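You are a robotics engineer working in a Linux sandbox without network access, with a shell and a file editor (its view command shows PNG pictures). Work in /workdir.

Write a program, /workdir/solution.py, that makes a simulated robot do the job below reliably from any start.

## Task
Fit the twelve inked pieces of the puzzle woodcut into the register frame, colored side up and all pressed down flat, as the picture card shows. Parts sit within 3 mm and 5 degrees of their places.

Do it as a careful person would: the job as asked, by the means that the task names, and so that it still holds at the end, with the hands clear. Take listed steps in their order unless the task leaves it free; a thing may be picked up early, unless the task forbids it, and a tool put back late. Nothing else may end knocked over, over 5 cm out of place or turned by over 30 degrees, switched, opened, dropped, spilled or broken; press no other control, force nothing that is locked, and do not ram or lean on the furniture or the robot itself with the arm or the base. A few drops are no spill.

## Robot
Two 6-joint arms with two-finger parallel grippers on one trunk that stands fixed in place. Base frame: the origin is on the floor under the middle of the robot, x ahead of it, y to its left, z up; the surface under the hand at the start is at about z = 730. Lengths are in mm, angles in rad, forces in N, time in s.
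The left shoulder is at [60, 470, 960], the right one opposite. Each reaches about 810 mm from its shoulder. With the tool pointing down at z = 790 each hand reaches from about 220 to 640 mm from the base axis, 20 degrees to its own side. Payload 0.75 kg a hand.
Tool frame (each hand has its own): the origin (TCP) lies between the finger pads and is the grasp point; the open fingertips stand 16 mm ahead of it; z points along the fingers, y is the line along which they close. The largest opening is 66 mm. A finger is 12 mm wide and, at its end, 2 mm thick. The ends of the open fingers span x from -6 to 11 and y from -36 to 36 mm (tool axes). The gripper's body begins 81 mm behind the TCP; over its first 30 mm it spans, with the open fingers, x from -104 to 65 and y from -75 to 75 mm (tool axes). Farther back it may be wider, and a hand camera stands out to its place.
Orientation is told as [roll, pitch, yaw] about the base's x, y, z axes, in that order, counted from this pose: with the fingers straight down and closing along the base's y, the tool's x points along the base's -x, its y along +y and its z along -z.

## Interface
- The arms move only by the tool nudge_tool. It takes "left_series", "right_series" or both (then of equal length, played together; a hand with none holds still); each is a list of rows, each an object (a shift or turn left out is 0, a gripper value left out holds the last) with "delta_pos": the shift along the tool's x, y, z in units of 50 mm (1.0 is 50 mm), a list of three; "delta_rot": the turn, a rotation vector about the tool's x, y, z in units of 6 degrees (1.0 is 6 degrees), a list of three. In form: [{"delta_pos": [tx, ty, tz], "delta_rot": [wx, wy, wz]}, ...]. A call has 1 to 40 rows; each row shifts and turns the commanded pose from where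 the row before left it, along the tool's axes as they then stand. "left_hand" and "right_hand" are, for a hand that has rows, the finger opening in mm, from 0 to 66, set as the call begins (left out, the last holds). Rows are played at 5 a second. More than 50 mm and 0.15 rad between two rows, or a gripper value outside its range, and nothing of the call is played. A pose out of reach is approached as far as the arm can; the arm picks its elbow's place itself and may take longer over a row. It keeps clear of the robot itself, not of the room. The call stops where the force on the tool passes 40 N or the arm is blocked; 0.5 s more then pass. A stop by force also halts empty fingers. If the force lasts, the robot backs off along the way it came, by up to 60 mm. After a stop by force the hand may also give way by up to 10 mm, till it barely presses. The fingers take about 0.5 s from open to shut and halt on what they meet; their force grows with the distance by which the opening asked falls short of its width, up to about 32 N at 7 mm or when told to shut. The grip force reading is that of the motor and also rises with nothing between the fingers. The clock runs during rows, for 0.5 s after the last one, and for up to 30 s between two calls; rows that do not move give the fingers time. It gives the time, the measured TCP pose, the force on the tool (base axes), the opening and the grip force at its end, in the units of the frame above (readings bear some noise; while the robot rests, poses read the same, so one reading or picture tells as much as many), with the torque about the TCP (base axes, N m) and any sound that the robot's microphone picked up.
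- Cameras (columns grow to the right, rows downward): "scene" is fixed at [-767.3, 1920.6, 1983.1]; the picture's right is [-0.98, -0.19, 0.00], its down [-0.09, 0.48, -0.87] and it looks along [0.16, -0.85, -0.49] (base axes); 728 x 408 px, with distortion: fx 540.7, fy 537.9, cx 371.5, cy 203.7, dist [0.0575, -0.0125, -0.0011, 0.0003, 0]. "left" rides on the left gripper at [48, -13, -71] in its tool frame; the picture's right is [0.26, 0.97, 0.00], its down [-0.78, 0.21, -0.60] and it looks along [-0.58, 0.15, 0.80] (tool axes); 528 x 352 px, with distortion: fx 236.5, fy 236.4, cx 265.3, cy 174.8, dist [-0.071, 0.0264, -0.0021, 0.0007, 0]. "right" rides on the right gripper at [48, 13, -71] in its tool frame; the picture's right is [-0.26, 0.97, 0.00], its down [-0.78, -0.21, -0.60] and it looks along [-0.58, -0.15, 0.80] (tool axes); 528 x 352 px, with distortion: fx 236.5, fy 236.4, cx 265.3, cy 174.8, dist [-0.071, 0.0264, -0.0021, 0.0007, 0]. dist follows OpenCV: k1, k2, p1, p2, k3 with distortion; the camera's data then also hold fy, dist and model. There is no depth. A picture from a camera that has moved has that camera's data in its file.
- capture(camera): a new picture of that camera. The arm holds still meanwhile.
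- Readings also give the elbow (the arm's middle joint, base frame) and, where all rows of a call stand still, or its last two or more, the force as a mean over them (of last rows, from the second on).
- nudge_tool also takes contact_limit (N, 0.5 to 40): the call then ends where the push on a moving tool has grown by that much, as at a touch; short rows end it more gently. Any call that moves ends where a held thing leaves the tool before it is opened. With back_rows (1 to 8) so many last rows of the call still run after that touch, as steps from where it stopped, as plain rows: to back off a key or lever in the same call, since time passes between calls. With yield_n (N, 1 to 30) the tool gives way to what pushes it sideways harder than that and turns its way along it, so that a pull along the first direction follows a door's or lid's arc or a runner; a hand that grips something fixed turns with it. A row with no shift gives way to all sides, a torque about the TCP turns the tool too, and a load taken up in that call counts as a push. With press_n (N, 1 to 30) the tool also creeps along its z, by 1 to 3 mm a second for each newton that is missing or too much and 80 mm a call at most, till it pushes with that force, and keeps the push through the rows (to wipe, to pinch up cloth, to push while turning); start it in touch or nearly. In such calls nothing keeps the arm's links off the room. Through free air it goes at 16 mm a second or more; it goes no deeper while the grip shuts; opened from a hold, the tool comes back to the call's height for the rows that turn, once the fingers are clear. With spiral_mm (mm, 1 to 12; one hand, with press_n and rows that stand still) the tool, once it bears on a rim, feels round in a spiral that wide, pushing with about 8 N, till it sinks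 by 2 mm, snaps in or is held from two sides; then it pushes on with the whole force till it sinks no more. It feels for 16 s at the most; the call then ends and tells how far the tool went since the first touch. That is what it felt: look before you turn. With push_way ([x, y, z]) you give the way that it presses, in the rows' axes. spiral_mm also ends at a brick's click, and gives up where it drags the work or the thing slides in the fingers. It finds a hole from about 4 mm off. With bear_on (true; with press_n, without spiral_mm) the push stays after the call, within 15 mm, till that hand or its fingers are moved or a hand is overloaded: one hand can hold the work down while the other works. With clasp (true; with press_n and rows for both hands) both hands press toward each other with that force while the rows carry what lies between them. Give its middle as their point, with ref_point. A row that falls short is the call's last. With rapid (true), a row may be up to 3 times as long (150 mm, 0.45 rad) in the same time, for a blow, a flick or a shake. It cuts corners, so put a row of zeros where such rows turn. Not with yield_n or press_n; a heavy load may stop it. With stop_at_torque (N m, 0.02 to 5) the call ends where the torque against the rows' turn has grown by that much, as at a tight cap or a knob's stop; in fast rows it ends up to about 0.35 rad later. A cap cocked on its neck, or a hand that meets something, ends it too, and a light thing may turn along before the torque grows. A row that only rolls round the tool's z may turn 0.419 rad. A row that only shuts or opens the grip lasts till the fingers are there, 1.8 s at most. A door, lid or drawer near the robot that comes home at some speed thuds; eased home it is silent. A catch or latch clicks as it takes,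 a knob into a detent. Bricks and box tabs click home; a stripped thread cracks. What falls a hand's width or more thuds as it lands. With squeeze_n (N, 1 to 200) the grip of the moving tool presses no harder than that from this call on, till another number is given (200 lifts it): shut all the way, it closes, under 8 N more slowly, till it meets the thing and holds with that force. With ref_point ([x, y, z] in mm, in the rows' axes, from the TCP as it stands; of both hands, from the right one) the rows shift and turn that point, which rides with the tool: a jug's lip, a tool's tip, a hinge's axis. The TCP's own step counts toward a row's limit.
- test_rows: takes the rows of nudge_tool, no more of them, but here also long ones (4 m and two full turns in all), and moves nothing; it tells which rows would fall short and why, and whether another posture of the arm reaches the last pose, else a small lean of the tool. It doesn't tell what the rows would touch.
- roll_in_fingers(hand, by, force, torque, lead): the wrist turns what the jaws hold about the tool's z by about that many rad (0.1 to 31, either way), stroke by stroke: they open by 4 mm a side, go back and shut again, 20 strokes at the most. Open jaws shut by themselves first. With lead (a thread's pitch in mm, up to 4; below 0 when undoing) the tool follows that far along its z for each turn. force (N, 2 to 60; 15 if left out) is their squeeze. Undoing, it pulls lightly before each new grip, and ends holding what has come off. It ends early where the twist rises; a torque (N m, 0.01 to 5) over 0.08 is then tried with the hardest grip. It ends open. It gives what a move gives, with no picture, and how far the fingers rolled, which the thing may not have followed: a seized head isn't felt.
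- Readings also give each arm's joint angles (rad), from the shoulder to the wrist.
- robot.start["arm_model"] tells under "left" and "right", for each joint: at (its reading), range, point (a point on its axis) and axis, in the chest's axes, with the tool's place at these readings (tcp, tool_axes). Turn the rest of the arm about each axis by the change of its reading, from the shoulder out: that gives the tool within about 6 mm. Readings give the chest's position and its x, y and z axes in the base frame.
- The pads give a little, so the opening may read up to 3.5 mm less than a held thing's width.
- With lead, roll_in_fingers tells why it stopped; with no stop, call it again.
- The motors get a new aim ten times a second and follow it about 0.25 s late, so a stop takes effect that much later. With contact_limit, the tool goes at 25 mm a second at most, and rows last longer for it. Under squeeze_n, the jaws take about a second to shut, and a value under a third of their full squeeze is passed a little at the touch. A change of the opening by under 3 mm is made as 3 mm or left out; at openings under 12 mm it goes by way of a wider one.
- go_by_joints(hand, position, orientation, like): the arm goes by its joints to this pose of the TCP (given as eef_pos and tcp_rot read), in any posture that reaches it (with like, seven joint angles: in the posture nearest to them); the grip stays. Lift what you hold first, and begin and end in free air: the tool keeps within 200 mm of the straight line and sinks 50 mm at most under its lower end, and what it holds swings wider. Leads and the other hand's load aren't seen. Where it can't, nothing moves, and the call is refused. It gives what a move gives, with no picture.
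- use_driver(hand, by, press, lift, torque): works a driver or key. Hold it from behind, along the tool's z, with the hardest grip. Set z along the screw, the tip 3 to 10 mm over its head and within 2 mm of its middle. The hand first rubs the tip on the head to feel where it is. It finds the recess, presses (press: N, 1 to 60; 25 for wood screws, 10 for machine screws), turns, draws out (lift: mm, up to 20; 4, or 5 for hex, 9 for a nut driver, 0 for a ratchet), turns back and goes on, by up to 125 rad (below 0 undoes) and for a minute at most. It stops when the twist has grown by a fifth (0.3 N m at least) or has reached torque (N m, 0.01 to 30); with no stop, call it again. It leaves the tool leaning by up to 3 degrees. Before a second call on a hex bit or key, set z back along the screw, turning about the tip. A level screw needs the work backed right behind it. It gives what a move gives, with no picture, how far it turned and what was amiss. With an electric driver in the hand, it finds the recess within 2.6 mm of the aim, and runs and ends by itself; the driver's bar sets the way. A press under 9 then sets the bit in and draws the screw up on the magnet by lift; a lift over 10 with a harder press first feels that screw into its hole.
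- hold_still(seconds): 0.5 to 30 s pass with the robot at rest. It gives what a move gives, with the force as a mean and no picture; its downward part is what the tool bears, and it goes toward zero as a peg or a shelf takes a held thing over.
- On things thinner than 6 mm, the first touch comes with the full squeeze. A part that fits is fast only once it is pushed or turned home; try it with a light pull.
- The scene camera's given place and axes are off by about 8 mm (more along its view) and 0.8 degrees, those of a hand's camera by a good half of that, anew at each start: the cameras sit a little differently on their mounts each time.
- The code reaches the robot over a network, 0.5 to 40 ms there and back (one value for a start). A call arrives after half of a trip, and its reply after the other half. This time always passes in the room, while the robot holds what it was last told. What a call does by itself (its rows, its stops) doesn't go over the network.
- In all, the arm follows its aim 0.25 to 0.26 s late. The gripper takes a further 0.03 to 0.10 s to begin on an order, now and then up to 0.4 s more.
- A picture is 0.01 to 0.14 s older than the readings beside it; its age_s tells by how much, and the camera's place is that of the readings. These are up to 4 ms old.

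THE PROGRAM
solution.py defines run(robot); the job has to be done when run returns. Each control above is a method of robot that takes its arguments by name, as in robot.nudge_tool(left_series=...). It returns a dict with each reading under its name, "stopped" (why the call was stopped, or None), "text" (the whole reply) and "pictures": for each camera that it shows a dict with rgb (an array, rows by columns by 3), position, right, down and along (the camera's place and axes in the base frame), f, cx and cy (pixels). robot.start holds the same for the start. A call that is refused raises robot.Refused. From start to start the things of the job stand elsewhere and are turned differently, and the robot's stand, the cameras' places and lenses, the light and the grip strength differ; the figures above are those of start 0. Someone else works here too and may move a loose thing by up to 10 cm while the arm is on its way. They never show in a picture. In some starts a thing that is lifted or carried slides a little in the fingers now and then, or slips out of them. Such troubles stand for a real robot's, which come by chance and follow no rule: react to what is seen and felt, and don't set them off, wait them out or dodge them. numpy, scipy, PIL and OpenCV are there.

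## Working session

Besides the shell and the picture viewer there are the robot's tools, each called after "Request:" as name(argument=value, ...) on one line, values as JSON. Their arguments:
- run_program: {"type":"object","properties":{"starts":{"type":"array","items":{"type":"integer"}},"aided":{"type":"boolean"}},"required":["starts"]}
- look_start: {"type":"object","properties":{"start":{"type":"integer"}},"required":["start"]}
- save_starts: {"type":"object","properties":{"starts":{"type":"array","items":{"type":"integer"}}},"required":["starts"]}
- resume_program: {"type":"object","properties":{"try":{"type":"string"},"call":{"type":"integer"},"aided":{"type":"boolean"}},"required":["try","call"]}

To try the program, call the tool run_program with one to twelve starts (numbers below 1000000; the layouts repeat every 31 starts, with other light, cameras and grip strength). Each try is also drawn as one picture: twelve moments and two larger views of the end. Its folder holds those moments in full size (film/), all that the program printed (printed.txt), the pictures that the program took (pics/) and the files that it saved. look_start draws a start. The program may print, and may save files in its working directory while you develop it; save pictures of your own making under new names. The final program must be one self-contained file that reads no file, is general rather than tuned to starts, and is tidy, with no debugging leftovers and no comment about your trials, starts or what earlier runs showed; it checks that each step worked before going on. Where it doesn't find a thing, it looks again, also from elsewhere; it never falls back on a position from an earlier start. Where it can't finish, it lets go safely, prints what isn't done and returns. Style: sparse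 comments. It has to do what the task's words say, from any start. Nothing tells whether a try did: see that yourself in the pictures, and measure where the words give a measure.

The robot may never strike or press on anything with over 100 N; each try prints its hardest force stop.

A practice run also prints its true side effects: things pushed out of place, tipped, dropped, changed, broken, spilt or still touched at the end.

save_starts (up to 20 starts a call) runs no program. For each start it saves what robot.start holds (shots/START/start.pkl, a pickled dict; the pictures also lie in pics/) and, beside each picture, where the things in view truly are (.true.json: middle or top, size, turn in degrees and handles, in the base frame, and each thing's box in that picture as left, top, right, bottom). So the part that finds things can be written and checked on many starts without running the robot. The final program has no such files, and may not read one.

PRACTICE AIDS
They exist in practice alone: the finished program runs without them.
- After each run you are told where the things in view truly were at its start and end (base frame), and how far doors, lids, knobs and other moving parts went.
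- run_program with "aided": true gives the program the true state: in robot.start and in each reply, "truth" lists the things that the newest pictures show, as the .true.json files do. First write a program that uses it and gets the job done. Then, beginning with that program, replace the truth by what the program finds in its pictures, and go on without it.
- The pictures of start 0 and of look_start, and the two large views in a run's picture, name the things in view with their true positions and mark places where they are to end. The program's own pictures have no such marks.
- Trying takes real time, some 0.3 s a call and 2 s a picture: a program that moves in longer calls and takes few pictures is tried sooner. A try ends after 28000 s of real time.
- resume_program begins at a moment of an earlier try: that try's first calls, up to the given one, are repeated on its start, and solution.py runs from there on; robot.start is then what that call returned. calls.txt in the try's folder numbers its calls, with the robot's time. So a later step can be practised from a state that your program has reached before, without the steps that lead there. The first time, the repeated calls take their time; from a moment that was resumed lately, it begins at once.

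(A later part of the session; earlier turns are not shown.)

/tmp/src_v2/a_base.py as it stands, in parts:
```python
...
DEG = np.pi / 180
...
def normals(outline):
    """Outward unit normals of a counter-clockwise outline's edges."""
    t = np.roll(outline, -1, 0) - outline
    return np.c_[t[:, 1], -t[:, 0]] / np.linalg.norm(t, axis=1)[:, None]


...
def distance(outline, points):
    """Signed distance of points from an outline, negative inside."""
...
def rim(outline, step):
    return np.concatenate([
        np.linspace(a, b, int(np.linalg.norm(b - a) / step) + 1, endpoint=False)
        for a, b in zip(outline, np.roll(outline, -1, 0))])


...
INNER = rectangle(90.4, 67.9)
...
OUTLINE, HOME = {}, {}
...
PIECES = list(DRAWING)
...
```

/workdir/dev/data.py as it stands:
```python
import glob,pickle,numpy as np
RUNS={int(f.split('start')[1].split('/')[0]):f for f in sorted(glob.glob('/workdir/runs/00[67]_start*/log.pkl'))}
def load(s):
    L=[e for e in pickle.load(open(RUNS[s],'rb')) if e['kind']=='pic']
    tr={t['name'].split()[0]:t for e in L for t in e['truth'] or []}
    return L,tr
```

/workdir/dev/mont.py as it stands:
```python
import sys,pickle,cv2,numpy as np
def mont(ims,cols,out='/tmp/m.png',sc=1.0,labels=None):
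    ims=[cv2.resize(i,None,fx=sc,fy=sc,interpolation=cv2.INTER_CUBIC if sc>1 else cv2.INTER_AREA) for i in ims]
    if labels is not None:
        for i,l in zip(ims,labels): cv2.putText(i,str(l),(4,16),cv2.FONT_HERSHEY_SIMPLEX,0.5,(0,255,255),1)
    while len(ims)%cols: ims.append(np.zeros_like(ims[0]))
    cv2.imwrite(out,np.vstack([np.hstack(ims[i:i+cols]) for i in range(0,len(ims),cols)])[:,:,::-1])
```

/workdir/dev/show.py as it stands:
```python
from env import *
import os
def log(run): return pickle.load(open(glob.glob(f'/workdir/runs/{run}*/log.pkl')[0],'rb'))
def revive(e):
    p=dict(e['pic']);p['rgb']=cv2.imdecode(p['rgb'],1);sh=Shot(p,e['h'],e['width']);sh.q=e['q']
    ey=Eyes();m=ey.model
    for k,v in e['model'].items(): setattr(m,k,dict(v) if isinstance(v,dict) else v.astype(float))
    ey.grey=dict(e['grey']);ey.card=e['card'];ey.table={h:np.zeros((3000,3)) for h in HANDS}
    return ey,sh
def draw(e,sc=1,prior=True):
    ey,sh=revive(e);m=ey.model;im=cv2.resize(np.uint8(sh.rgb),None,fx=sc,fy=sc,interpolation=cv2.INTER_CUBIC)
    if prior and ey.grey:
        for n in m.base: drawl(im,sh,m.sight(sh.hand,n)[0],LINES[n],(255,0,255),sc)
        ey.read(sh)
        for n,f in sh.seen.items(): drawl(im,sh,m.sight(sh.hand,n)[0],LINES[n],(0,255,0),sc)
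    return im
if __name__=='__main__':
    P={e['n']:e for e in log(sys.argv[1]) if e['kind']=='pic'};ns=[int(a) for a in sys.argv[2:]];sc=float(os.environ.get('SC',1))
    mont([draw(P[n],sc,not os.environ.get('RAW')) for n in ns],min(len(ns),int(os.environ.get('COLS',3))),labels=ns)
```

```bash
cd /workdir; cat src/b_edges.py src/b_find.py; cat dev/hook.py dev/build.sh dev/n.sh dev/ed.py
```

```text
# ---------------------------------------------------------------- pictures and edges

NEAR = 150  # Within this distance of the camera, things lie in the hand's shadow.


class Shot:
    """One picture of a hand camera; `free` is 1 where the fingers hide nothing."""

    def __init__(self, picture, hand, opening):
        self.hand, self.opening = hand, opening
        self.rgb = picture['rgb'].astype(np.float32)
        self.focal = np.array([picture['f'], picture['fy']])
        self.centre = np.array([picture['cx'], picture['cy']])
        self.dist = picture['dist']
        self.free = np.ones(self.rgb.shape[:2], np.float32)

    def project(self, points):
        xy = points[..., :2] / np.maximum(points[..., 2:], 1)
        x, y = xy[..., 0], xy[..., 1]
        k1, k2, p1, p2 = self.dist[:4]
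        r = np.minimum(x * x + y * y, 2.5)
        bent = xy * (1 + k1 * r + k2 * r * r)[..., None]
        bent += np.stack([2 * p1 * x * y + p2 * (r + 2 * x * x),
                          p1 * (r + 2 * y * y) + 2 * p2 * x * y], -1).clip(-0.05, 0.05)
        return np.where(points[..., 2:] > 5, bent * self.focal + self.centre, -1000)

    def sample(self, image, pixels):
        count = pixels[..., 0].size
        packed = np.pad(pixels.reshape(-1, 2), ((0, 256 - count % 256), (0, 0)))
        values = cv2.remap(image, packed.reshape(-1, 256, 2).astype(np.float32), None, cv2.INTER_LINEAR)
        return values.reshape((-1,) + image.shape[2:])[:count].reshape(pixels.shape[:-1] + image.shape[2:])

    def colours(self, seen, points, free):
        """The visible ones of a body's points, and their colours."""
        pixels = self.project(apply(seen, points))
        visible = self.sample(free, pixels) > 0.99
        return points[visible], self.sample(self.rgb, pixels)[visible]


def shaded_ink(points, colours, places):
    """A face's main colour, as light and shadow make it at these places."""
    ink = np.median(colours, 0) + 1
    light = colours @ ink / (ink @ ink)
    stray = np.linalg.norm(colours - light[:, None] * ink, axis=1)
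    plain = stray <= max(np.percentile(stray, 60), 12)
    nearest = np.argsort(np.square(places[:, None] - points[plain]).sum(-1), axis=1)[:, :24]
    return np.median(colours[plain][nearest], 1)


def segments(outline, z):
    corners = lifted(outline, z)
    return np.stack([corners, np.roll(corners, -1, 0)], 1)


def face_points(outline, z, step):
    points = grid(np.arange(-120, 120, step), np.arange(-120, 120, step)).reshape(-1, 2)
    return lifted(points[distance(outline, points) < -2.5], z)


LINES = {n: segments(OUTLINE[n], THICK) for n in PIECES}
LINES['frame'] = np.r_[segments(OUTER, RAIL), segments(INNER[::-1], RAIL)]
FACE = {n: face_points(OUTLINE[n], THICK, 3) for n in PIECES}
FACE['frame'] = lifted(np.r_[rim(grown(INNER, 7), 5), rim(grown(INNER, 13), 5)], RAIL)


class Edges:
    """Where a body's edges lie in a picture, searched `reach` pixels around a guess."""

    def __init__(self, shot, seen, lines, face, reach, free):
        runs = []
        for a, b in lines:
            length = np.linalg.norm(b - a)
            step = max(2.5, 6 * np.linalg.norm(apply(seen, (a + b) / 2)) / shot.focal[0])
            count = max(1, round(length / step))
            share = (0.7 + (np.arange(5 * count) + 0.5) / (5 * count) * (length - 1.4)) / length
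            runs.append((a + share[:, None] * (b - a)).reshape(count, 5, 3))
        runs = np.concatenate(runs)
        pixels = shot.project(apply(seen, runs))
        along = pixels[:, -1] - pixels[:, 0]
        length = np.linalg.norm(along, axis=1) + 1e-9
        out = np.c_[-along[:, 1], along[:, 0]] / length[:, None]
        steps = np.arange(-reach - 3, reach + 3.01, 0.5)
        probes = pixels[:, :, None] + steps[:, None] * out[:, None, None]
        profile = np.median(shot.sample(shot.rgb, probes), 1)
        clear = minimum_filter1d(shot.sample(free, probes).min(1), 9, axis=1)[:, 5:-5] > 0.99
        steps = steps[5:-5]

        near = np.linalg.norm(seen[:3, 3]) < NEAR
        ink = (shaded_ink(*face, runs[:, 2]) if near else np.median(face[1], 0)[None])[:, None]
        scale = 0.1 * ink.max(2) + 24
        inner = np.linalg.norm(profile[:, 1:-9] - ink, axis=2) / scale
        outer = np.linalg.norm(profile[:, 9:-1] - ink, axis=2) / scale
        slope = np.linalg.norm(profile[:, 7:-3] - profile[:, 3:-7], axis=2)
        merit = (np.minimum(slope, 50) * np.exp(-inner ** 2 - 0.5 * (steps / reach) ** 2)
                 * (outer > inner + 0.15) * clear)
        merit = merit[:, 1:-1] * (slope[:, 1:-1] >= np.maximum(slope[:, :-2], slope[:, 2:]))
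        i, j = np.arange(len(runs)), merit.argmax(1) + 1
        before, peak, after = slope[i, j - 1], slope[i, j], slope[i, j + 1]
        offset = steps[j] + 0.25 * (before - after) / np.minimum(before - 2 * peak + after, -1e-6)

        visible = clear[:, len(steps) // 2] & (length > 1)
        found = visible & (merit.max(1) > 5)
        self.total, self.visible, self.sides = len(runs), visible.sum(), out[visible]
        self.points, self.out = runs[found, 2], out[found]
        self.pixels = (pixels[:, 2] + offset[:, None] * out)[found]
        self.weight = np.minimum(1, length[found] / 5) * np.minimum(1, merit.max(1)[found] / 20)

    def misfit(self, shot, seen):
        return ((self.pixels - shot.project(apply(seen, self.points))) * self.out).sum(1)

    def support(self, shot, seen):
        """Share of the visible outline that has an edge right on it; less if one direction has few."""
        hits = np.exp(-0.5 * (self.misfit(shot, seen) / 0.7) ** 2)
        ways = np.array([np.cos(np.arange(8) * np.pi / 8), np.sin(np.arange(8) * np.pi / 8)])
        weakest = ((hits @ (self.out @ ways) ** 4 + 1) / (((self.sides @ ways) ** 4).sum(0) + 1.5)).min()
        return min(hits.sum() / max(self.visible, 1), weakest + 0.25)

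    def equations(self, shot, seen, slack=0.5, anchor=None):
        """Robust normal equations for a step in the body's own axes; blur may bias all edges alike."""
        misfit = self.misfit(shot, seen)
        push = np.stack([misfit - self.misfit(shot, seen @ shift(*d)) for d in 0.01 * np.eye(3)], 1) / 0.01
        rows = np.c_[push, np.cross(self.points, push), np.ones(len(push))]
        stray = misfit if anchor is None else self.misfit(shot, anchor)
        weight = self.weight / (1 + (stray / slack) ** 2) / 0.45 ** 2
        h, g = rows.T @ (rows * weight[:, None]), rows.T @ (weight * misfit)
        bias = h[:6, 6] / (h[6, 6] + 1 / 0.25 ** 2)
        return h[:6, :6] - np.outer(bias, h[6, :6]), g[:6] - bias * g[6]


def fit(shot, name, guess, cov, free, expected=None, reaches=(4, 3, 2, 2)):
    """Lays a body's outline on its edges. Gives its pose in the camera and the edges, or None."""
    seen = guess
    expected = guess if expected is None else expected
    for reach in reaches:
        face = shot.colours(seen, FACE[name], free)
        if len(face[0]) < 8:
            return None
        edges = Edges(shot, seen, LINES[name], face, reach, free)
        if len(edges.points) < 6:
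            return None
        for slack in (reach / 2, reach / 4, reach / 4):
            h, g = edges.equations(shot, seen, slack)
            back = twist(inverse(seen) @ expected)
            seen = seen @ motion(back + np.linalg.solve(np.eye(6) + cov @ h, cov @ (g - h @ back)))
    return seen, edges


# ---------------------------------------------------------------- fingers

# One finger in tool axes, with y counted from half the opening.
TIP = np.array([3.8, 0, 15.4])
FINGER_SOLIDS = [
    np.array([(8.9, 0, 15.4), (-1.2, -0.2, 15.4), (18, 23, -33), (-28, 7, -59), (11, 4, -34), (-5, 33, -75)]),
    np.array([(28, 7, -48), (26, 25, -45), (26, 7, -54), (29, 25, -53), (3, 4, -65), (20, 23, -80),
              (17, 10, -33), (22, 21, -39)])]
FINGER_EDGES = np.array([[(14.5, 12.1, -12), (8.9, 0.2, 15.4)], [(8.9, -0.05, 15.4), (-1.25, -0.15, 15.4)],
                         [(-1.25, -0.15, 15.4), (-13.45, 3.1, -20)]])


def finger_lines(opening):
    lines = FINGER_EDGES + (0, opening / 2, 0)
    return np.r_[lines, (lines * (1, -1, 1))[:, ::-1]]


def finger_mask(shot, lens, opening):
    mask = np.zeros(shot.rgb.shape[:2], np.uint8)
    for solid in FINGER_SOLIDS:
        for side in (1, -1):
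            p = apply(inverse(lens), (solid + (0, opening / 2, 0)) * (1, side, 1))
            pixels = p[:, :2] / np.maximum(p[:, 2:], 3) * shot.focal * 0.985 + shot.centre
            cv2.fillConvexPoly(mask, cv2.convexHull(np.int32(pixels.round())), 1)
    return mask


def piece_mask(shot, seen, name, foot=0):
    mask = np.zeros(shot.rgb.shape[:2], np.uint8)
    outline = rim(OUTLINE[name], 15)
    top, bottom = (np.int32(shot.project(apply(seen, lifted(outline, z))).round()) for z in (THICK, foot))
    if min(top.min(), bottom.min()) > -1000:
        cv2.fillPoly(mask, [top], 1)
        for side in np.stack([top, np.roll(top, 1, 0), np.roll(bottom, 1, 0), bottom], 1):
            cv2.fillConvexPoly(mask, side, 1)
    return mask


def beside(mask, margin=2):
    return 1 - cv2.dilate(mask, np.ones((2 * margin + 1,) * 2)).astype(np.float32)


def finger_edges(shot, lens):
    """Edges of the open fingers, from a first guess of the camera's place on the tool."""
    lines, seen = finger_lines(shot.opening), inverse(lens)
    dark = cv2.medianBlur(shot.rgb.max(2), 3) < 0.5 * np.percentile(shot.rgb[:100].max(2), 70)
    signed = np.where(dark, 1, -1).astype(np.float32)
    smooth = cv2.GaussianBlur(signed, (0, 0), 2)
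    points = np.concatenate([np.linspace(a, b, 8)[1:-1] for a, b in lines])
    ahead = np.concatenate([np.linspace(a, b, 8)[2:] for a, b in lines])
    for span, step in ((14, 2), (2, 0.5)):
        moves = np.stack(np.meshgrid(*[np.arange(-span, span + 0.1, step)] * 3), -1).reshape(-1, 1, 3)
        pixels = shot.project(apply(seen, points) + moves)
        along = shot.project(apply(seen, ahead) + moves) - pixels
        out = along[..., ::-1] * (-1, 1) / np.linalg.norm(along, axis=-1, keepdims=True)
        score = (shot.sample(smooth, pixels - 3 * out) - shot.sample(smooth, pixels + 3 * out)).sum(1)
        seen = pose(position=moves[score.argmax(), 0]) @ seen
    ink = np.median(shot.rgb[dark & (finger_mask(shot, inverse(seen), shot.opening) > 0)], 0)
    cov = adjoint(inverse(seen)) @ spread(2, 2, 0.5, 0.5) @ adjoint(inverse(seen)).T
    for reach in (4, 3, 2):
        edges = Edges(shot, seen, lines, (TIP[None], ink[None]), reach, np.ones_like(shot.free))
        for _ in range(3):
            h, g = edges.equations(shot, seen, reach / 3)
            seen = seen @ motion(np.linalg.solve(np.eye(6) + cov @ h, cov @ g))
    return seen, edges


# ---------------------------------------------------------------- finding things by colour

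# Hue (degrees), saturation and brightness, with the table's grey as white.
INKS = {
    'blue': ((205, 240), (0.28, 1), (0.6, 2)),
    'teal': ((155, 198), (0.25, 1), (0.6, 2)),
    'green': ((75, 135), (0.2, 1), (0.55, 2)),
    'yellow': ((46, 66), (0.38, 1), (0.95, 2)),
    'pink': ((292, 343), (0.16, 1), (0.9, 2)),
    'purple': ((250, 286), (0.26, 1), (0.6, 2)),
    'red': ((-10, 16), (0.3, 1), (0.93, 2)),
    'orange': ((22, 41), (0.54, 1), (1.0, 2)),
    'brown': ((0, 24), (0.17, 0.68), (0.42, 0.97)),
    'white': ((0, 360), (0, 0.15), (1.18, 2)),
    'black': ((0, 360), (0, 0.27), (0, 0.66)),
    'grey': ((0, 360), (0, 0.16), (0.68, 1.22)),
    'frame': ((15, 62), (0.13, 0.66), (0.55, 2)),
}


def ink_match(rgb, grey, name):
    """True where colours may be that body's."""
    hsv = cv2.cvtColor(np.float32(rgb / grey).reshape(1, -1, 3), cv2.COLOR_RGB2HSV)[0]
    (h0, h1), (s0, s1), (v0, v1) = INKS[name]
    h, s, v = hsv.T
    return (((h - h0) % 360 <= h1 - h0) & (s >= s0) & (s <= s1) & (v >= v0) & (v <= v1)).reshape(rgb.shape[:-1])


def table_grey(shot, camera):
    points = apply(inverse(camera), lifted(grid(np.arange(260, 640, 12), np.arange(-360, 620, 12)), TABLE))
    pixels = shot.project(points)
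    pixels = pixels[(shot.sample(shot.free, pixels) > 0.99) & (np.linalg.norm(points, axis=-1) < 520)]
    colours = shot.sample(shot.rgb, pixels)
    return colours[(np.ptp(colours, axis=1) < 0.22 * colours.max(1)) & (colours.max(1) > 70)]


def evidence(shot, grey, name):
    """+1 where the picture shows that body's ink, -1 where not. Grey is told from the table by its hatching."""
    match = ink_match(cv2.medianBlur(shot.rgb, 3), grey, name).astype(np.uint8)
    if name == 'grey':
        light = cv2.GaussianBlur(shot.rgb[..., 0] / grey[0], (0, 0), 0.6)
        lines = cv2.morphologyEx(light, cv2.MORPH_TOPHAT, np.ones((5, 5))) * match
        blueness = cv2.blur(np.clip((shot.rgb[..., 2] / grey[2] - light) * match, -0.02, 0.12), (5, 5))
        return np.clip(cv2.blur(np.minimum(lines, 0.12), (5, 5)) * 30 + blueness * 18 - 1.2, -1, 1) * match + match - 1
    if name in ('red', 'brown'):
        match = cv2.morphologyEx(match, cv2.MORPH_CLOSE, np.ones((5, 5)))
    return 2 * match.astype(np.float32) - 1


def stencil(outline, yaw, cell):
    half = int((np.linalg.norm(outline, axis=1).max() + 8) / cell) + 1
    image = np.zeros((2 * half + 1,) * 2, np.uint8)
    corners = apply(turn(2, yaw), lifted(outline, 0))[:, :2] / cell + half
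    cv2.fillPoly(image, [np.int32(corners * 16)], 1, shift=4)
    ring = cv2.dilate(image, cv2.getStructuringElement(cv2.MORPH_ELLIPSE, (7, 7))) - image
    return np.float32(image / image.sum() - 0.7 * (ring / ring.sum()))


def candidates(shot, camera, name, signs, z, centre, radius, yaws, least=0.6):
    """Best level poses of a body, with its foot at height z, in a map of its colour."""
    outline, cell, top = (OUTER, 4.0, RAIL) if name == 'frame' else (OUTLINE[name], 1.5, THICK)
    size = np.linalg.norm(outline, axis=1).max()

    def seen_from_above(middle, reach, step):
        steps = np.arange(-reach, reach + step, step)
        places = grid(steps + middle[0], steps + middle[1])
        points = apply(inverse(camera), lifted(places, z + top))
        near = np.linalg.norm(points, axis=-1) < 2.6 * (camera[2, 3] - z) + 40
        return places, shot.sample(signs, shot.project(points)) * near

    places, plan = seen_from_above(centre, radius + size, 5.0)
    plan = cv2.GaussianBlur(np.maximum(plan, 0), (0, 0), size / 15)
    plan -= 0.7 * cv2.GaussianBlur(plan, (0, 0), size / 5)
    plan[np.linalg.norm(places - centre, axis=-1) > radius + size / 2] = 0
    found = []
    for _ in range(3):
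        peak = np.unravel_index(plan.argmax(), plan.shape)
        if plan[peak] < 0.07:
            break
        plan[np.linalg.norm(places - places[peak], axis=-1) < size] = 0
        spots, patch = seen_from_above(places[peak], 1.5 * size + 12, cell)
        for yaw in yaws:
            shape = stencil(outline, yaw, cell)
            _, score, _, (i, j) = cv2.minMaxLoc(cv2.matchTemplate(patch, shape, cv2.TM_CCORR))
            found.append((score, *spots[j + len(shape) // 2, i + len(shape) // 2], yaw))
    best = []
    for score, x, y, yaw in sorted(found, reverse=True):
        distinct = all(abs(wrap(yaw - yaw_of(m))) > 0.35 or np.hypot(x - m[0, 3], y - m[1, 3]) > size / 2 for m in best)
        if score > max(least, max(found)[0] - 0.3) and distinct and len(best) < 4:
            best.append(flat(x, y, yaw, z))
    return best


# ---- development hooks (not in the final file)
import pickle, time, traceback, copy
np.set_printoptions(precision=1, suppress=True, linewidth=170, sign=" ")
LOG = []; TRUTH = {}; DEV = dict(pics=0, calls=0, clock=0)
class Tap:
    def __init__(s, r): s.r = r; s.start = r.start; s.Refused = r.Refused
    def __getattr__(s, k):
        f = getattr(s.r, k)
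        def g(**a):
            out = f(**a); DEV['calls'] += 1
            DEV['clock'] = out.get('clock', DEV['clock'])
            DEV['truth'] = {t['name'].split()[0]: t for t in out.get('truth') or []}
            if k == 'capture': DEV['pic'] = out['pictures'][a['camera']]; DEV['pics'] += 1; TRUTH.update(DEV['truth'])
            else:
                DEV['reply'] = {x: y for x, y in out.items() if x not in ('truth', 'pictures')}
                if out['stopped'] or 'reach' in out['text']: say('!!', out['stopped'], [l for l in out['text'].split('\n') if 'reach' in l])
            return out
        return g
def say(*a):
    with open('notes.txt', 'a') as f: print(f"[{DEV['calls']} p{DEV['pics']} {DEV['clock']:.0f}s]", *a, file=f)
def wrap_method(cls, name, after=None, before=None):
    f = getattr(cls, name)
    def g(self, *a, **k):
        pre = before(self, *a, **k) if before else None
        out = f(self, *a, **k)
        if after: after(self, out, pre, *a, **k)
        return out
    setattr(cls, name, g)
def six(m): return np.r_[m[:3, 3], twist(m)[3:] / DEG]
def _shot(arm, shot, pre):
    p = dict(DEV['pic']); p['rgb'] = cv2.imencode('.png', p['rgb'], [cv2.IMWRITE_PNG_COMPRESSION, 1])[1]
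    m = arm.model
    LOG.append(dict(kind='pic', n=DEV['pics'], call=DEV['calls'], h=arm.hand, pic=p, q=arm.q, width=arm.width, truth=DEV['truth'],
                    model=dict(x=m.x.copy(), cov=m.cov.astype(np.float32), q=dict(m.q), base=dict(m.base), holder=dict(m.holder), mount=m.mount),
                    grey=dict(DEV['job'].eyes.grey), card=DEV['job'].eyes.card))
wrap_method(Arm, 'shoot', _shot)
def _play(arm, out, pre, path, free=True):
    LOG.append(dict(kind='play', call=DEV['calls'], h=arm.hand, start=pre[0], lead=pre[1], path=np.array(path), free=free, aim=arm.aim, q=arm.q, s=DEV['reply']))
wrap_method(Arm, 'play', _play, lambda arm, *a, **k: (arm.q, arm.lead.copy()))
wrap_method(Arm, 'slide', lambda arm, out, pre, tool, free=True, *a, **k: say('    slide', '' if free else 'C', 'by', apply(tool, TIP) - pre, 'err', arm.error(tool), 'F', DEV['reply'][arm.hand + '_ft_force']), lambda arm, *a, **k: apply(arm.tool(), TIP))
wrap_method(Arm, 'travel', lambda arm, out, pre, tool, *a: say('    travel', arm.hand, 'err', arm.error(tool), 'q', arm.q.round(2).tolist()))
wrap_method(Arm, 'grip', lambda arm, out, pre, o: say('    grip', round(o, 1), '->', arm.width, DEV['reply'][arm.hand + '_grip_force']))
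def _look(job, shot, pre):
    LOG[-1]['after'] = {n: job.model.where(n) for n in job.model.base}
    say('  look', shot.hand, 'seen', ' '.join(shot.seen), '| missed', {n: round(float(v), 2) for n, v in shot.missed.items()})
wrap_method(Job, 'look', _look)
def tr(n):
    t = DEV['truth'].get(n)
    return '' if not t else f"true {np.array(t['centre'])} yaw {t['yaw']} tilt {t.get('tilt')}"
def at(job, n):
    if n not in job.model.base: return 'unknown'
    return f"off {six(job.offset(n))}" if job.on_frame(n) else f"at {six(job.model.where(n))}"
wrap_method(Job, 'check_hold', lambda job, out, pre, name: say('  hold', name, 'change', six(inverse(pre) @ job.model.where(name)), at(job, name), tr(name)), lambda job, name: job.model.where(name))
for _k in ('refit', 'find_tipped'): wrap_method(Eyes, _k, lambda e, out, pre, shot, name, *a, _k=_k: say('  ' + _k, name, out))
wrap_method(Job, 'enter', lambda job, out, pre, name, way, slope, move: say('  IN' if out else '  OUT', name, 'way', round(np.arctan2(way[1], way[0]) / DEG) if slope else 'flat', move, 'room', pre, at(job, name), 'foot', round(job.foot_height(name), 1)), lambda job, name, *a: round(float(job.room_for(name)), 1))
def _plan(job, out, pre, name, *a):
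    if out is None: return say('PLAN', name, None)
    h, g, st = out[:3]; G = job.grasps[name]
    say('PLAN', name, h, 'g', g, 'cost', G.cost[g].round(1), 'w', G.width[g].round(1), 'lean', round(LEANS[g % len(LEANS)] / DEG), at(job, name), 'stage', None if st is None else st[:2, 3])
wrap_method(Job, 'plan', _plan)
wrap_method(Job, 'release', lambda job, out, pre, name, *a: say('  RELEASED', name, at(job, name), 'unsure' * (name in job.unsure), tr(name), *[f'TIPPED {n} {t["tilt"]}' for n, t in DEV['truth'].items() if n in PIECES and t.get('tilt', 0) > 2]))
wrap_method(Job, 'spot', lambda job, out, pre, shot, name, *a: say('  SPOT', name, out, at(job, name), tr(name)))
wrap_method(Job, 'check_place', lambda job, out, pre, name: say('  place' if out else '  MOVED', name, at(job, name), tr(name)))
wrap_method(Job, 'locate', lambda job, out, pre, name: say('  located', name, at(job, name), tr(name)))
wrap_method(Job, 'drag', None, lambda job, name, move: say('DRAG' if move.any() else 'PRESS', name, move, at(job, name)))
wrap_method(Job, 'put_aside', None, lambda job, name: say('ASIDE', name))
wrap_method(Job, 'survey', lambda job, *a: say('SURVEY: missing', [n for n in BODIES if n not in job.model.base]))
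Trouble.__init__ = lambda s, m: say('TROUBLE', m)
_init = Job.__init__
def _job_init(self, robot): DEV['job'] = self; _init(self, robot)
Job.__init__ = _job_init
_run = run
def run(robot):
    t0 = time.process_time()
    try:
        _run(Tap(robot))
    except Exception:
        print(traceback.format_exc()[-700:]); say(traceback.format_exc())
    job = DEV['job']
    if 'frame' in job.model.base:
        for n in PIECES:
            if n in job.model.base: say('end', n, at(job, n))
    ev = [l.split('] ')[1].split()[0] for l in open('notes.txt') if '] ' in l and l.startswith('[')]
    print({k: v for k, v in Counter(ev).items() if k.isupper()}, 'inside', sum(map(job.inside, PIECES)))
    print('clock', DEV['clock'], 'calls', DEV['calls'], 'pics', DEV['pics'], 'cpu', round(time.process_time() - t0))
    pickle.dump(LOG, open('log.pkl', 'wb'))
#!/bin/bash
# usage: build.sh [final | extra hook files...]
cd /workdir
if [ "$1" = final ]; then cat src/*.py > solution.py; else cat src/*.py dev/hook.py "$@" > solution.py; fi
python -m py_compile solution.py && wc -l solution.py; rm -rf __pycache__
#!/bin/bash
# n.sh RUN call0 call1 [grep -v pattern]
awk -v a=$2 -v b=$3 '{c=substr($1,2)+0; if(c>=a&&c<=b)print}' /workdir/runs/$1*/notes.txt | grep -vE "${4:-^$}" | sed -E 's/ +/ /g; s/\[ /[/g; s/ \]/]/g; s/-0\. /0 /g; s/\. / /g; s/ [0-9]+s\]/]/; s/ \| missed \{\}//' | cut -c1-170
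def sub(path, old, new, n=1):
    path='/workdir/'+path; s=open(path).read(); assert s.count(old)>=1, (path, old); open(path,'w').write(s.replace(old,new) if n==0 else s.replace(old,new,n))
def between(path, a, b, new):
    path='/workdir/'+path; s=open(path).read(); i=s.index(a); j=s.index(b,i) if b else len(s); open(path,'w').write(s[:i]+new+s[j:])
A,BE,BF,C,D,E,F,G,H=['src/'+n+'.py' for n in 'a_base b_edges b_find c_model d_eyes e_plan f_arm g_job h_job'.split()];K='dev/hook.py'
```

```bash
cd /workdir; export OMP_NUM_THREADS=1 OPENBLAS_NUM_THREADS=1; cat dev/env.py; cat dev/t_play.py | head -60; for s in 3 4 0 1; do grep -E "^\[.*\] end" runs/021_start$s/notes.txt | sed -E 's/.*end //; s/ +/ /g' | awk '{printf "%s ", $0} END {print ""}' | cut -c1-700; done
```

```text
import sys,time; sys.path.insert(0,'/workdir/dev')
import glob
for f in sorted(glob.glob('/workdir/src/*.py')): exec(compile(open(f).read(),f,'exec'))
from data import *
from mont import mont
np.set_printoptions(precision=2,suppress=True,linewidth=170)
def rd(s,h): return pose(Rotation.from_euler('xyz',s[h+'_tcp_rot']).as_matrix(),s[h+'_eef_pos'])@DOWN
def campose(p):
    u,_,v=np.linalg.svd(np.c_[p['right'],p['down'],p['along']]);return pose(u@v,p['position'])
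def drawl(im,shot,seen,lines,col=(0,255,0),sc=1):
    for a,b in lines:
        Q=apply(seen,np.linspace(a,b,8))
        if Q[:,2].min()>8: cv2.polylines(im,[np.int32(((shot.project(Q).clip(-2e3,2e3)+.5)*sc-.5)*16)],False,col,1,cv2.LINE_AA,4)
def darkmask(rgb):
    m=(cv2.medianBlur(rgb,5).max(2)<np.percentile(rgb[:110].max(2),60)*.55).astype(np.uint8);m[:70]=0
    m=cv2.morphologyEx(m,cv2.MORPH_OPEN,np.ones((5,5)));m[-3:]=1
    n,l=cv2.connectedComponents(m);return 1-cv2.dilate((l==l[-1,0]).astype(np.uint8),np.ones((5,5))).astype(np.float32)
from show import *
np.set_printoptions(precision=0,formatter={'float':lambda x:f'{x:4.0f}'})
L=[e for e in log(sys.argv[1]) if e['kind']=='play' and e['call']>=int(sys.argv[2]) and e['call']<=int(sys.argv[3])]
for e in L:
    h=e['h'];c=backward(h,e['aim']);print(e['call'],h[0],'want',(e['path'][-1]-e['start'])*1e3,'err',(e['q']-e['path'][-1])*1e3,'res',(e['q']-c-sag(h,e['q']))*1e3,'off',e['lead'][:,0]*1e3)
print(L[-1]['lead'].T*1e3)
grey off [-0.8 -0.6 0. 0. -0. 0.1] blue off [-0.3 -0.6 -0. 0. -0. -0. ] teal off [ 0.8 -0.9 -0. 0. 0. 0. ] green off [-0.1 -1.3 0. 0. 0. 0. ] brown off [-0.1 -1. 0. 0. -0. -0.9] yellow off [ 0.8 -0.2 -0. 0. 0. 0.3] white off [ 0.6 -0.6 0. 0. 0. 0.5] pink off [-1.3 -0.4 0. 0. 0. -0.3] red off [-0.8 0.8 0.1 0. 0. -0.4] black off [-0.7 0.5 0. 0. 0. -0. ] purple off [ 0.3 0.8 0. 0. 0. -0.1] orange off [ 0.7 0.1 0. 0. 0. 0. ] 
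grey off [-0.7 -0.8 0. 0. 0. -0. ] blue off [-1.6 -0.3 0. 0. -0. -0.1] teal off [-1.1 0.5 0. 0. 0. -0.2] green off [-0.6 -1. 0. 0. -0. -0.1] brown off [-1.9 -0.3 0. 0. -0. 0.2] yellow off [ 0.4 0.7 0.1 0. -0. 0.2] white off [-1.2 1.6 0.1 0. -0. 0.3] pink off [-2. -0.2 0.1 0. -0. 0.6] red off [-1.5 0.2 0.1 0. -0. 0.2] black off [-0.7 0.8 0.1 0. -0. -0.1] purple off [-1. 0.9 0. 0. -0. -0.1] orange off [ 0.3 0.9 0.1 0. -0. 0.2] 
grey off [-0.9 -0.6 -0. 0. -0. -0.2] blue off [-0.9 -0.6 -0. 0. -0. -0.1] teal off [-0.5 0.3 0. 0. -0. -0.3] green off [-0.5 -1.4 -0. 0. -0. -0.1] brown off [-0.9 -0.4 0. 0. -0. 1.6] yellow off [-0.1 1.1 0. 0. -0. 0.1] white off [ 0.4 1.3 0. 0. -0. 0.2] pink off [-0.8 -0.8 0. 0. -0. -0.7] red off [ 0.2 -0.5 0. 0. -0. -1. ] black off [-0.7 -0.3 -0. 0. -0. -0.1] purple off [-1.3 0.7 0. 0. -0. 0.1] orange off [ 0.7 0.8 0.1 0. 0. 0.2] 
grey off [-0.7 -0.6 0. -0. -0. 0.2] blue off [-0.7 -0.2 -0. 0. -0.1 -0. ] teal off [-0.3 -0.4 0. 0. -0. 0.1] green off [-0.5 -0.4 0. -0. -0. 0.2] brown off [-0.3 -0. 0. 0. -0. -0. ] yellow off [ 0.3 -0.7 0. 0. -0. -0.2] white off [-0.9 0.9 0. -0. -0. -0.2] pink off [-2.1 1.7 0. 0. -0. 0.1] red off [-1.4 0.8 0. 0. -0. 0.2] black off [-0.7 0.4 0. 0. -0. -0.1] purple off [-0.1 0.7 0. 0. -0. 0.1] orange off [ 0.6 0.1 0. 0. -0. 0. ] 
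```

```bash
cd /workdir/dev; export OMP_NUM_THREADS=1 OPENBLAS_NUM_THREADS=1; cat > t_lp.py <<'EOF'
from env import *
from scipy.optimize import linprog
idx={n:3*i for i,n in enumerate(PIECES)}
A=[];b=[]
def row(n,p,nrm):
    r=np.zeros(36);q=p-HOME[n];r[idx[n]:idx[n]+3]=nrm[0],nrm[1],q[0]*nrm[1]-q[1]*nrm[0];return r
for n in PIECES:
    O=OUTLINE[n]+HOME[n];P=rim(O,1.0);N=normals(P)
    P=P+(np.roll(P,-1,0)-P)/2
    for p,nr in zip(P,N):
        q=p+nr*0.9
        if distance(INNER,q[None])[0]>0 and np.abs(nr).max()>.99: A.append(row(n,p,nr));b.append(0.8)
        for m in PIECES:
            if m!=n and distance(OUTLINE[m]+HOME[m],q[None])[0]<0: A.append(row(n,p,nr)-row(m,p,nr));b.append(0.8)
A=np.array(A);b=np.array(b)
for n in PIECES:
    best=[]
    for a in np.arange(0,360,15)*DEG:
        c=np.zeros(36);c[idx[n]:idx[n]+2]=-np.cos(a),-np.sin(a)
        r=linprog(c,A,b,bounds=(None,None));best.append((-r.fun,round(a/DEG)))
    c=np.zeros(36);c[idx[n]+2]=-1;y1=-linprog(c,A,b,bounds=(None,None)).fun;y2=-linprog(-c,A,b,bounds=(None,None)).fun
    print(n,np.round(max(best),1),'share>3',np.mean([x[0]>3 for x in best]).round(2),'yaw',round(y1/DEG,1),round(y2/DEG,1))
EOF
python t_lp.py; cd ..; cat runs/021_start1/printed.txt | head; ls runs/021_start1 shots/0
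```

```text
grey [ 3.9 15. ] share>3 0.5 yaw 4.9 4.3
blue [  3.9 135. ] share>3 0.38 yaw 4.3 4.1
teal [  4. 150.] share>3 0.25 yaw 5.3 5.3
green [  5.9 345. ] share>3 0.46 yaw 5.0 3.3
brown [  4.9 150. ] share>3 0.62 yaw 5.9 7.1
yellow [  5. 195.] share>3 0.33 yaw 7.8 5.3
white [  4.6 210. ] share>3 0.29 yaw 5.2 7.2
pink [  4.6 135. ] share>3 0.62 yaw 5.3 6.4
red [  4.4 330. ] share>3 0.67 yaw 6.8 7.3
black [  5.3 315. ] share>3 0.42 yaw 4.6 3.9
purple [  4.5 285. ] share>3 0.33 yaw 5.3 4.1
orange [  4.1 210. ] share>3 0.25 yaw 3.9 3.5
{'SURVEY:': 1, 'PLAN': 14, 'IN': 12, 'RELEASED': 14, 'DRAG': 10, 'OUT': 1, 'PRESS': 12} inside 12
clock 780.0 calls 527 pics 150 cpu 48
runs/021_start1:
calls.txt
film
film.png
log.pkl
notes.txt
pics
printed.txt
solution.py

shots/0:
pics
start.pkl
```

```bash
cd /workdir; for s in 3 4 0 1; do echo "== $s"; grep -E "hold|RELEASED" runs/021_start$s/notes.txt | grep -B1 "RELEASED.* off " | grep -v '^--' | sed -E 's/^\[([0-9]+) p[0-9]+ [0-9]+s\]/\1/; s/change \[[^]]*\]//; s/true.*//; s/ +/ /g; s/\[ /[/g; s/-0\. /0 /g; s/\. / /g' | paste - - | sed -E 's/[0-9]+ RELEASED [a-z]+ off/ ->/; s/hold //; s/ off//'; done
```

```text
== 3
60 grey [1.1 2.2 4.5 -0.3 -0.2 -0.1] 	 -> [-0.7 -0.5 0 0 0 -0.3] 
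80 blue [0.6 2.7 5.2 -0.1 -0.2 0 ] 	 -> [-1.4 -0.4 0.1 0 0.1 -0.9] 
103 teal [-1.1 0.8 6.4 0.3 -0.1 0 ] 	 -> [-2.3 0.5 0 0 0 -0.7] 
122 green [0.9 -0.4 6.8 0.3 -0.1 -0.1] 	 -> [0.9 1 0 0 0 -0.9] 
143 brown [0.2 -0.7 6.5 0 -0.2 0 ] 	 -> [0.6 2.8 0 0 0 -0.4] 
163 orange [-0.8 -1 4.7 0 -0.1 0.2] 	 -> [0.5 -0.2 0 0 0 -0.3] 
188 yellow [-1.9 -0.6 8.8 -0.3 1 -0.1] 	 -> [-2.9 -1.1 0 0 0 -0.9] 
208 purple [-3.4 -0.8 5.2 0.3 0.4 0 ] 	 -> [1.4 -0.5 0 0 0 0.4] 
233 black [-0.1 -1.8 3 0 0.3 0 ] 	 -> [0.9 0.2 0.1 0 0 1.5] 
268 white [1.5 -1.2 8.4 0.1 0 -0.1] 	 -> [1.1 -0.5 0.1 0 0 0.8] 
291 red [-1.2 -0.9 9.1 -0.3 -0.6 0.2] 	 -> [0.9 -1.8 0.1 0 0 0.3] 
325 pink [-0.5 -0.5 6.4 0.1 0.4 -0.1] 	 -> [-1.4 -0.2 0.1 0 0 -0.3] 
== 4
61 grey [0.1 1.8 3.6 -0.1 0.1 -0.1] 	 -> [-0.4 -0.7 0 0 0 -0.1] 
142 blue [-0.9 2.5 6.6 0.3 0.2 -0.1] 	 -> [-1.2 1.3 0 0 0 0.1] 
164 teal [-1.7 2.4 4.8 0.2 0.2 0.1] 	 -> [0.1 -0.8 0.1 0 0 0.2] 
184 green [1.4 -0.2 8.4 0 -0.1 0.2] 	 -> [2.6 1.6 0 0 0 -1.6] 
203 brown [-0.9 -1.1 7.7 0.2 -0.1 0 ] 	 -> [-1.4 1.9 0 0 0 -0.1] 
242 orange [-1.4 -2.7 4.4 0.1 0 -0.1] 	 -> [0.3 -0.1 0 0 0 -0.2] 
295 yellow [-3.5 1.3 7.7 0.3 0.6 0.4] 	 -> [-6.7 0 0 0 0 0.2] 
389 purple [-7.7 -0.1 5.3 0.3 -0.1 0 ] 	 -> [1.9 0.6 0 0 0 0 ] 
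428 black [1 -1 4.8 -0.2 -0.5 -0.2] 	 -> [-0.6 -0.5 2.6 -2.4 -0.2 0.4] 
475 white [1.4 -0.3 7.9 0.2 -0.1 -0.2] 	 -> [0.4 -0.8 0.1 0 0 -0.1] 
513 red [-1.3 -1.2 8.3 0.1 -0.2 -0.2] 	 -> [-0.2 -0.9 0.1 0 0 0.7] 
537 pink [1.8 -0.5 8.5 -0.2 -0.5 -0.3] 	 -> [0.4 -1.3 0.1 0 0 2.2] 
== 0
61 grey [0.4 -0.1 3.8 -0.1 0.2 -0.1] 	 -> [-0.3 -0.7 0 0 0 0 ] 
98 blue [0.7 1.6 4.7 -0.2 0.1 -0.1] 	 -> [-1.5 -0.6 0 0 0 0.3] 
119 teal [0.3 0.6 3.1 -0.3 -0.2 -0.3] 	 -> [0.1 -0.7 0 0 0 -0.4] 
139 green [1 0.6 6.2 0 0.2 -0.2] 	 -> [1.1 -0.1 0 0 0 2.3] 
158 brown [-1.2 -0.4 8.4 0.1 0 0 ] 	 -> [-0.3 2.8 0 0 0 -3.7] 
194 orange [-2.9 -1.2 4.6 0.1 -0.3 -0.3] 	 -> [-0.1 -0.3 0 0 0 0.6] 
218 yellow [-3.3 1.5 6.5 0.3 0.2 0.1] 	 -> [0.4 -0.9 0 0 0 -0.3] 
240 purple [-3.7 -0.2 4.2 0.2 -0.1 0 ] 	 -> [2.1 0.3 0 0 0 0.1] 
279 black [1.1 -0.5 3.1 0 -0.5 -0.4] 	 -> [-0.4 0.2 0.1 0 0 -0.2] 
341 white [0.5 1.6 8 0.3 0.1 -0.1] 	 -> [0.3 1.1 0 0 0 -1.2] 
381 red [-1.1 -1 9.1 -0.2 -0.1 0.4] 	 -> [0.5 -0.6 0 0 0 -0.6] 
406 pink [0.1 -0.4 6.6 -0.1 0 -0.2] 	 -> [-0.6 -0.6 0 0 0 -0.8] 
== 1
60 grey [1.5 2.5 6.1 0.1 -0.1 0.2] 	 -> [-0.4 0 0 0 0 -0.6] 
80 blue [1.2 0.3 5.4 -0.2 -0.1 -0.1] 	 -> [0.2 0.3 -0.1 0 0 1.4] 
102 teal [-0.5 3.5 5.3 -0.1 -0.1 0.3] 	 -> [0.5 -0.4 0 0 0 0.6] 
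124 green [-0.2 -0.4 6.6 0.2 0.6 -0.1] 	 -> [0.4 3.1 0 0 0 0.3] 
143 brown [0 -0.9 6.8 -0.3 -0.1 -0.3] 	 -> [1.2 2.5 0 0 -0.1 4.4] 
179 orange [-1.2 -1.6 5.7 0.1 0 -0.1] 	 -> [0.5 0.8 0 0 0 0 ] 
291 yellow [-0.9 -1.1 5 -0.1 0.1 0.2] 	 -> [0.4 -1.3 0 0 0 0.7] 
313 purple [-4 -2.4 4.7 -0.3 -0.2 0.1] 	 -> [1.2 0.3 0.1 0.1 0 -0.1] 
335 black [0.7 -1.6 4.8 -0.1 0.1 0.1] 	 -> [-0.5 0.8 0 0 0 0 ] 
360 white [1 -0.3 8.2 0.3 0.1 0.2] 	 -> [0.4 -1.7 0 0 0 -0.5] 
384 red [-0.5 -0.5 8.6 0 -0.3 -0.3] 	 -> [0.4 1.2 0 0 0 -1.9] 
406 pink [0 -0.7 7.7 0 -0.1 -0.2] 	 -> [0.4 0.2 0 0 0 1.1] 
```

```bash
cd /workdir; cat dev/t_plan.py dev/show.py
```

```text
from env import *
G={n:Grasps(n) for n in PIECES}
print({n:(len(G[n].cost)//42,round(G[n].cost.min(),1)) for n in PIECES})
for st in sorted(RUNS):
    L=pickle.load(open(f'lay{st}.pkl','rb'));ey=Eyes();m=ey.model;ey.card=L['card']
    for n,W in L['W'].items(): m.put(n,W,0)
    F=m.where('frame');out=[]
    for n in PIECES:
        if n not in m.base: continue
        g=G[n];room=Room(ey,n);W=m.where(n);H=F@shift(*HOME[n],FLOOR)
        pk=np.array([reach_cost(m,room,h,W@g.tool,g.opening)+room.finger_cost(W@g.tool,g.width,g.opening) for h in HANDS])
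        pl=np.array([reach_cost(m,room,h,H@g.tool,g.opening) for h in HANDS])
        f=lambda c:'--' if not np.isfinite(c) else f'{c:.0f}'
        out.append(f"{f((pk+g.cost).min())}/{f((pl+g.cost).min())}/{f((pk+pl+g.cost).min())}")
    print(st,F[:2,3].round(),' '.join(out))
from env import *
import os
def log(run): return pickle.load(open(glob.glob(f'/workdir/runs/{run}*/log.pkl')[0],'rb'))
def revive(e):
    p=dict(e['pic']);p['rgb']=cv2.imdecode(p['rgb'],1);sh=Shot(p,e['h'],e['width']);sh.q=e['q']
    ey=Eyes();m=ey.model
    for k,v in e['model'].items(): setattr(m,k,dict(v) if isinstance(v,dict) else v.astype(float))
    ey.grey=dict(e['grey']);ey.card=e['card'];ey.table={h:np.zeros((3000,3)) for h in HANDS}
    return ey,sh
def draw(e,sc=1,prior=True):
    ey,sh=revive(e);m=ey.model;im=cv2.resize(np.uint8(sh.rgb),None,fx=sc,fy=sc,interpolation=cv2.INTER_CUBIC)
    if prior and ey.grey:
        for n in m.base: drawl(im,sh,m.sight(sh.hand,n)[0],LINES[n],(255,0,255),sc)
        ey.read(sh)
        for n,f in sh.seen.items(): drawl(im,sh,m.sight(sh.hand,n)[0],LINES[n],(0,255,0),sc)
    return im
if __name__=='__main__':
    P={e['n']:e for e in log(sys.argv[1]) if e['kind']=='pic'};ns=[int(a) for a in sys.argv[2:]];sc=float(os.environ.get('SC',1))
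    mont([draw(P[n],sc,not os.environ.get('RAW')) for n in ns],min(len(ns),int(os.environ.get('COLS',3))),labels=ns)
```

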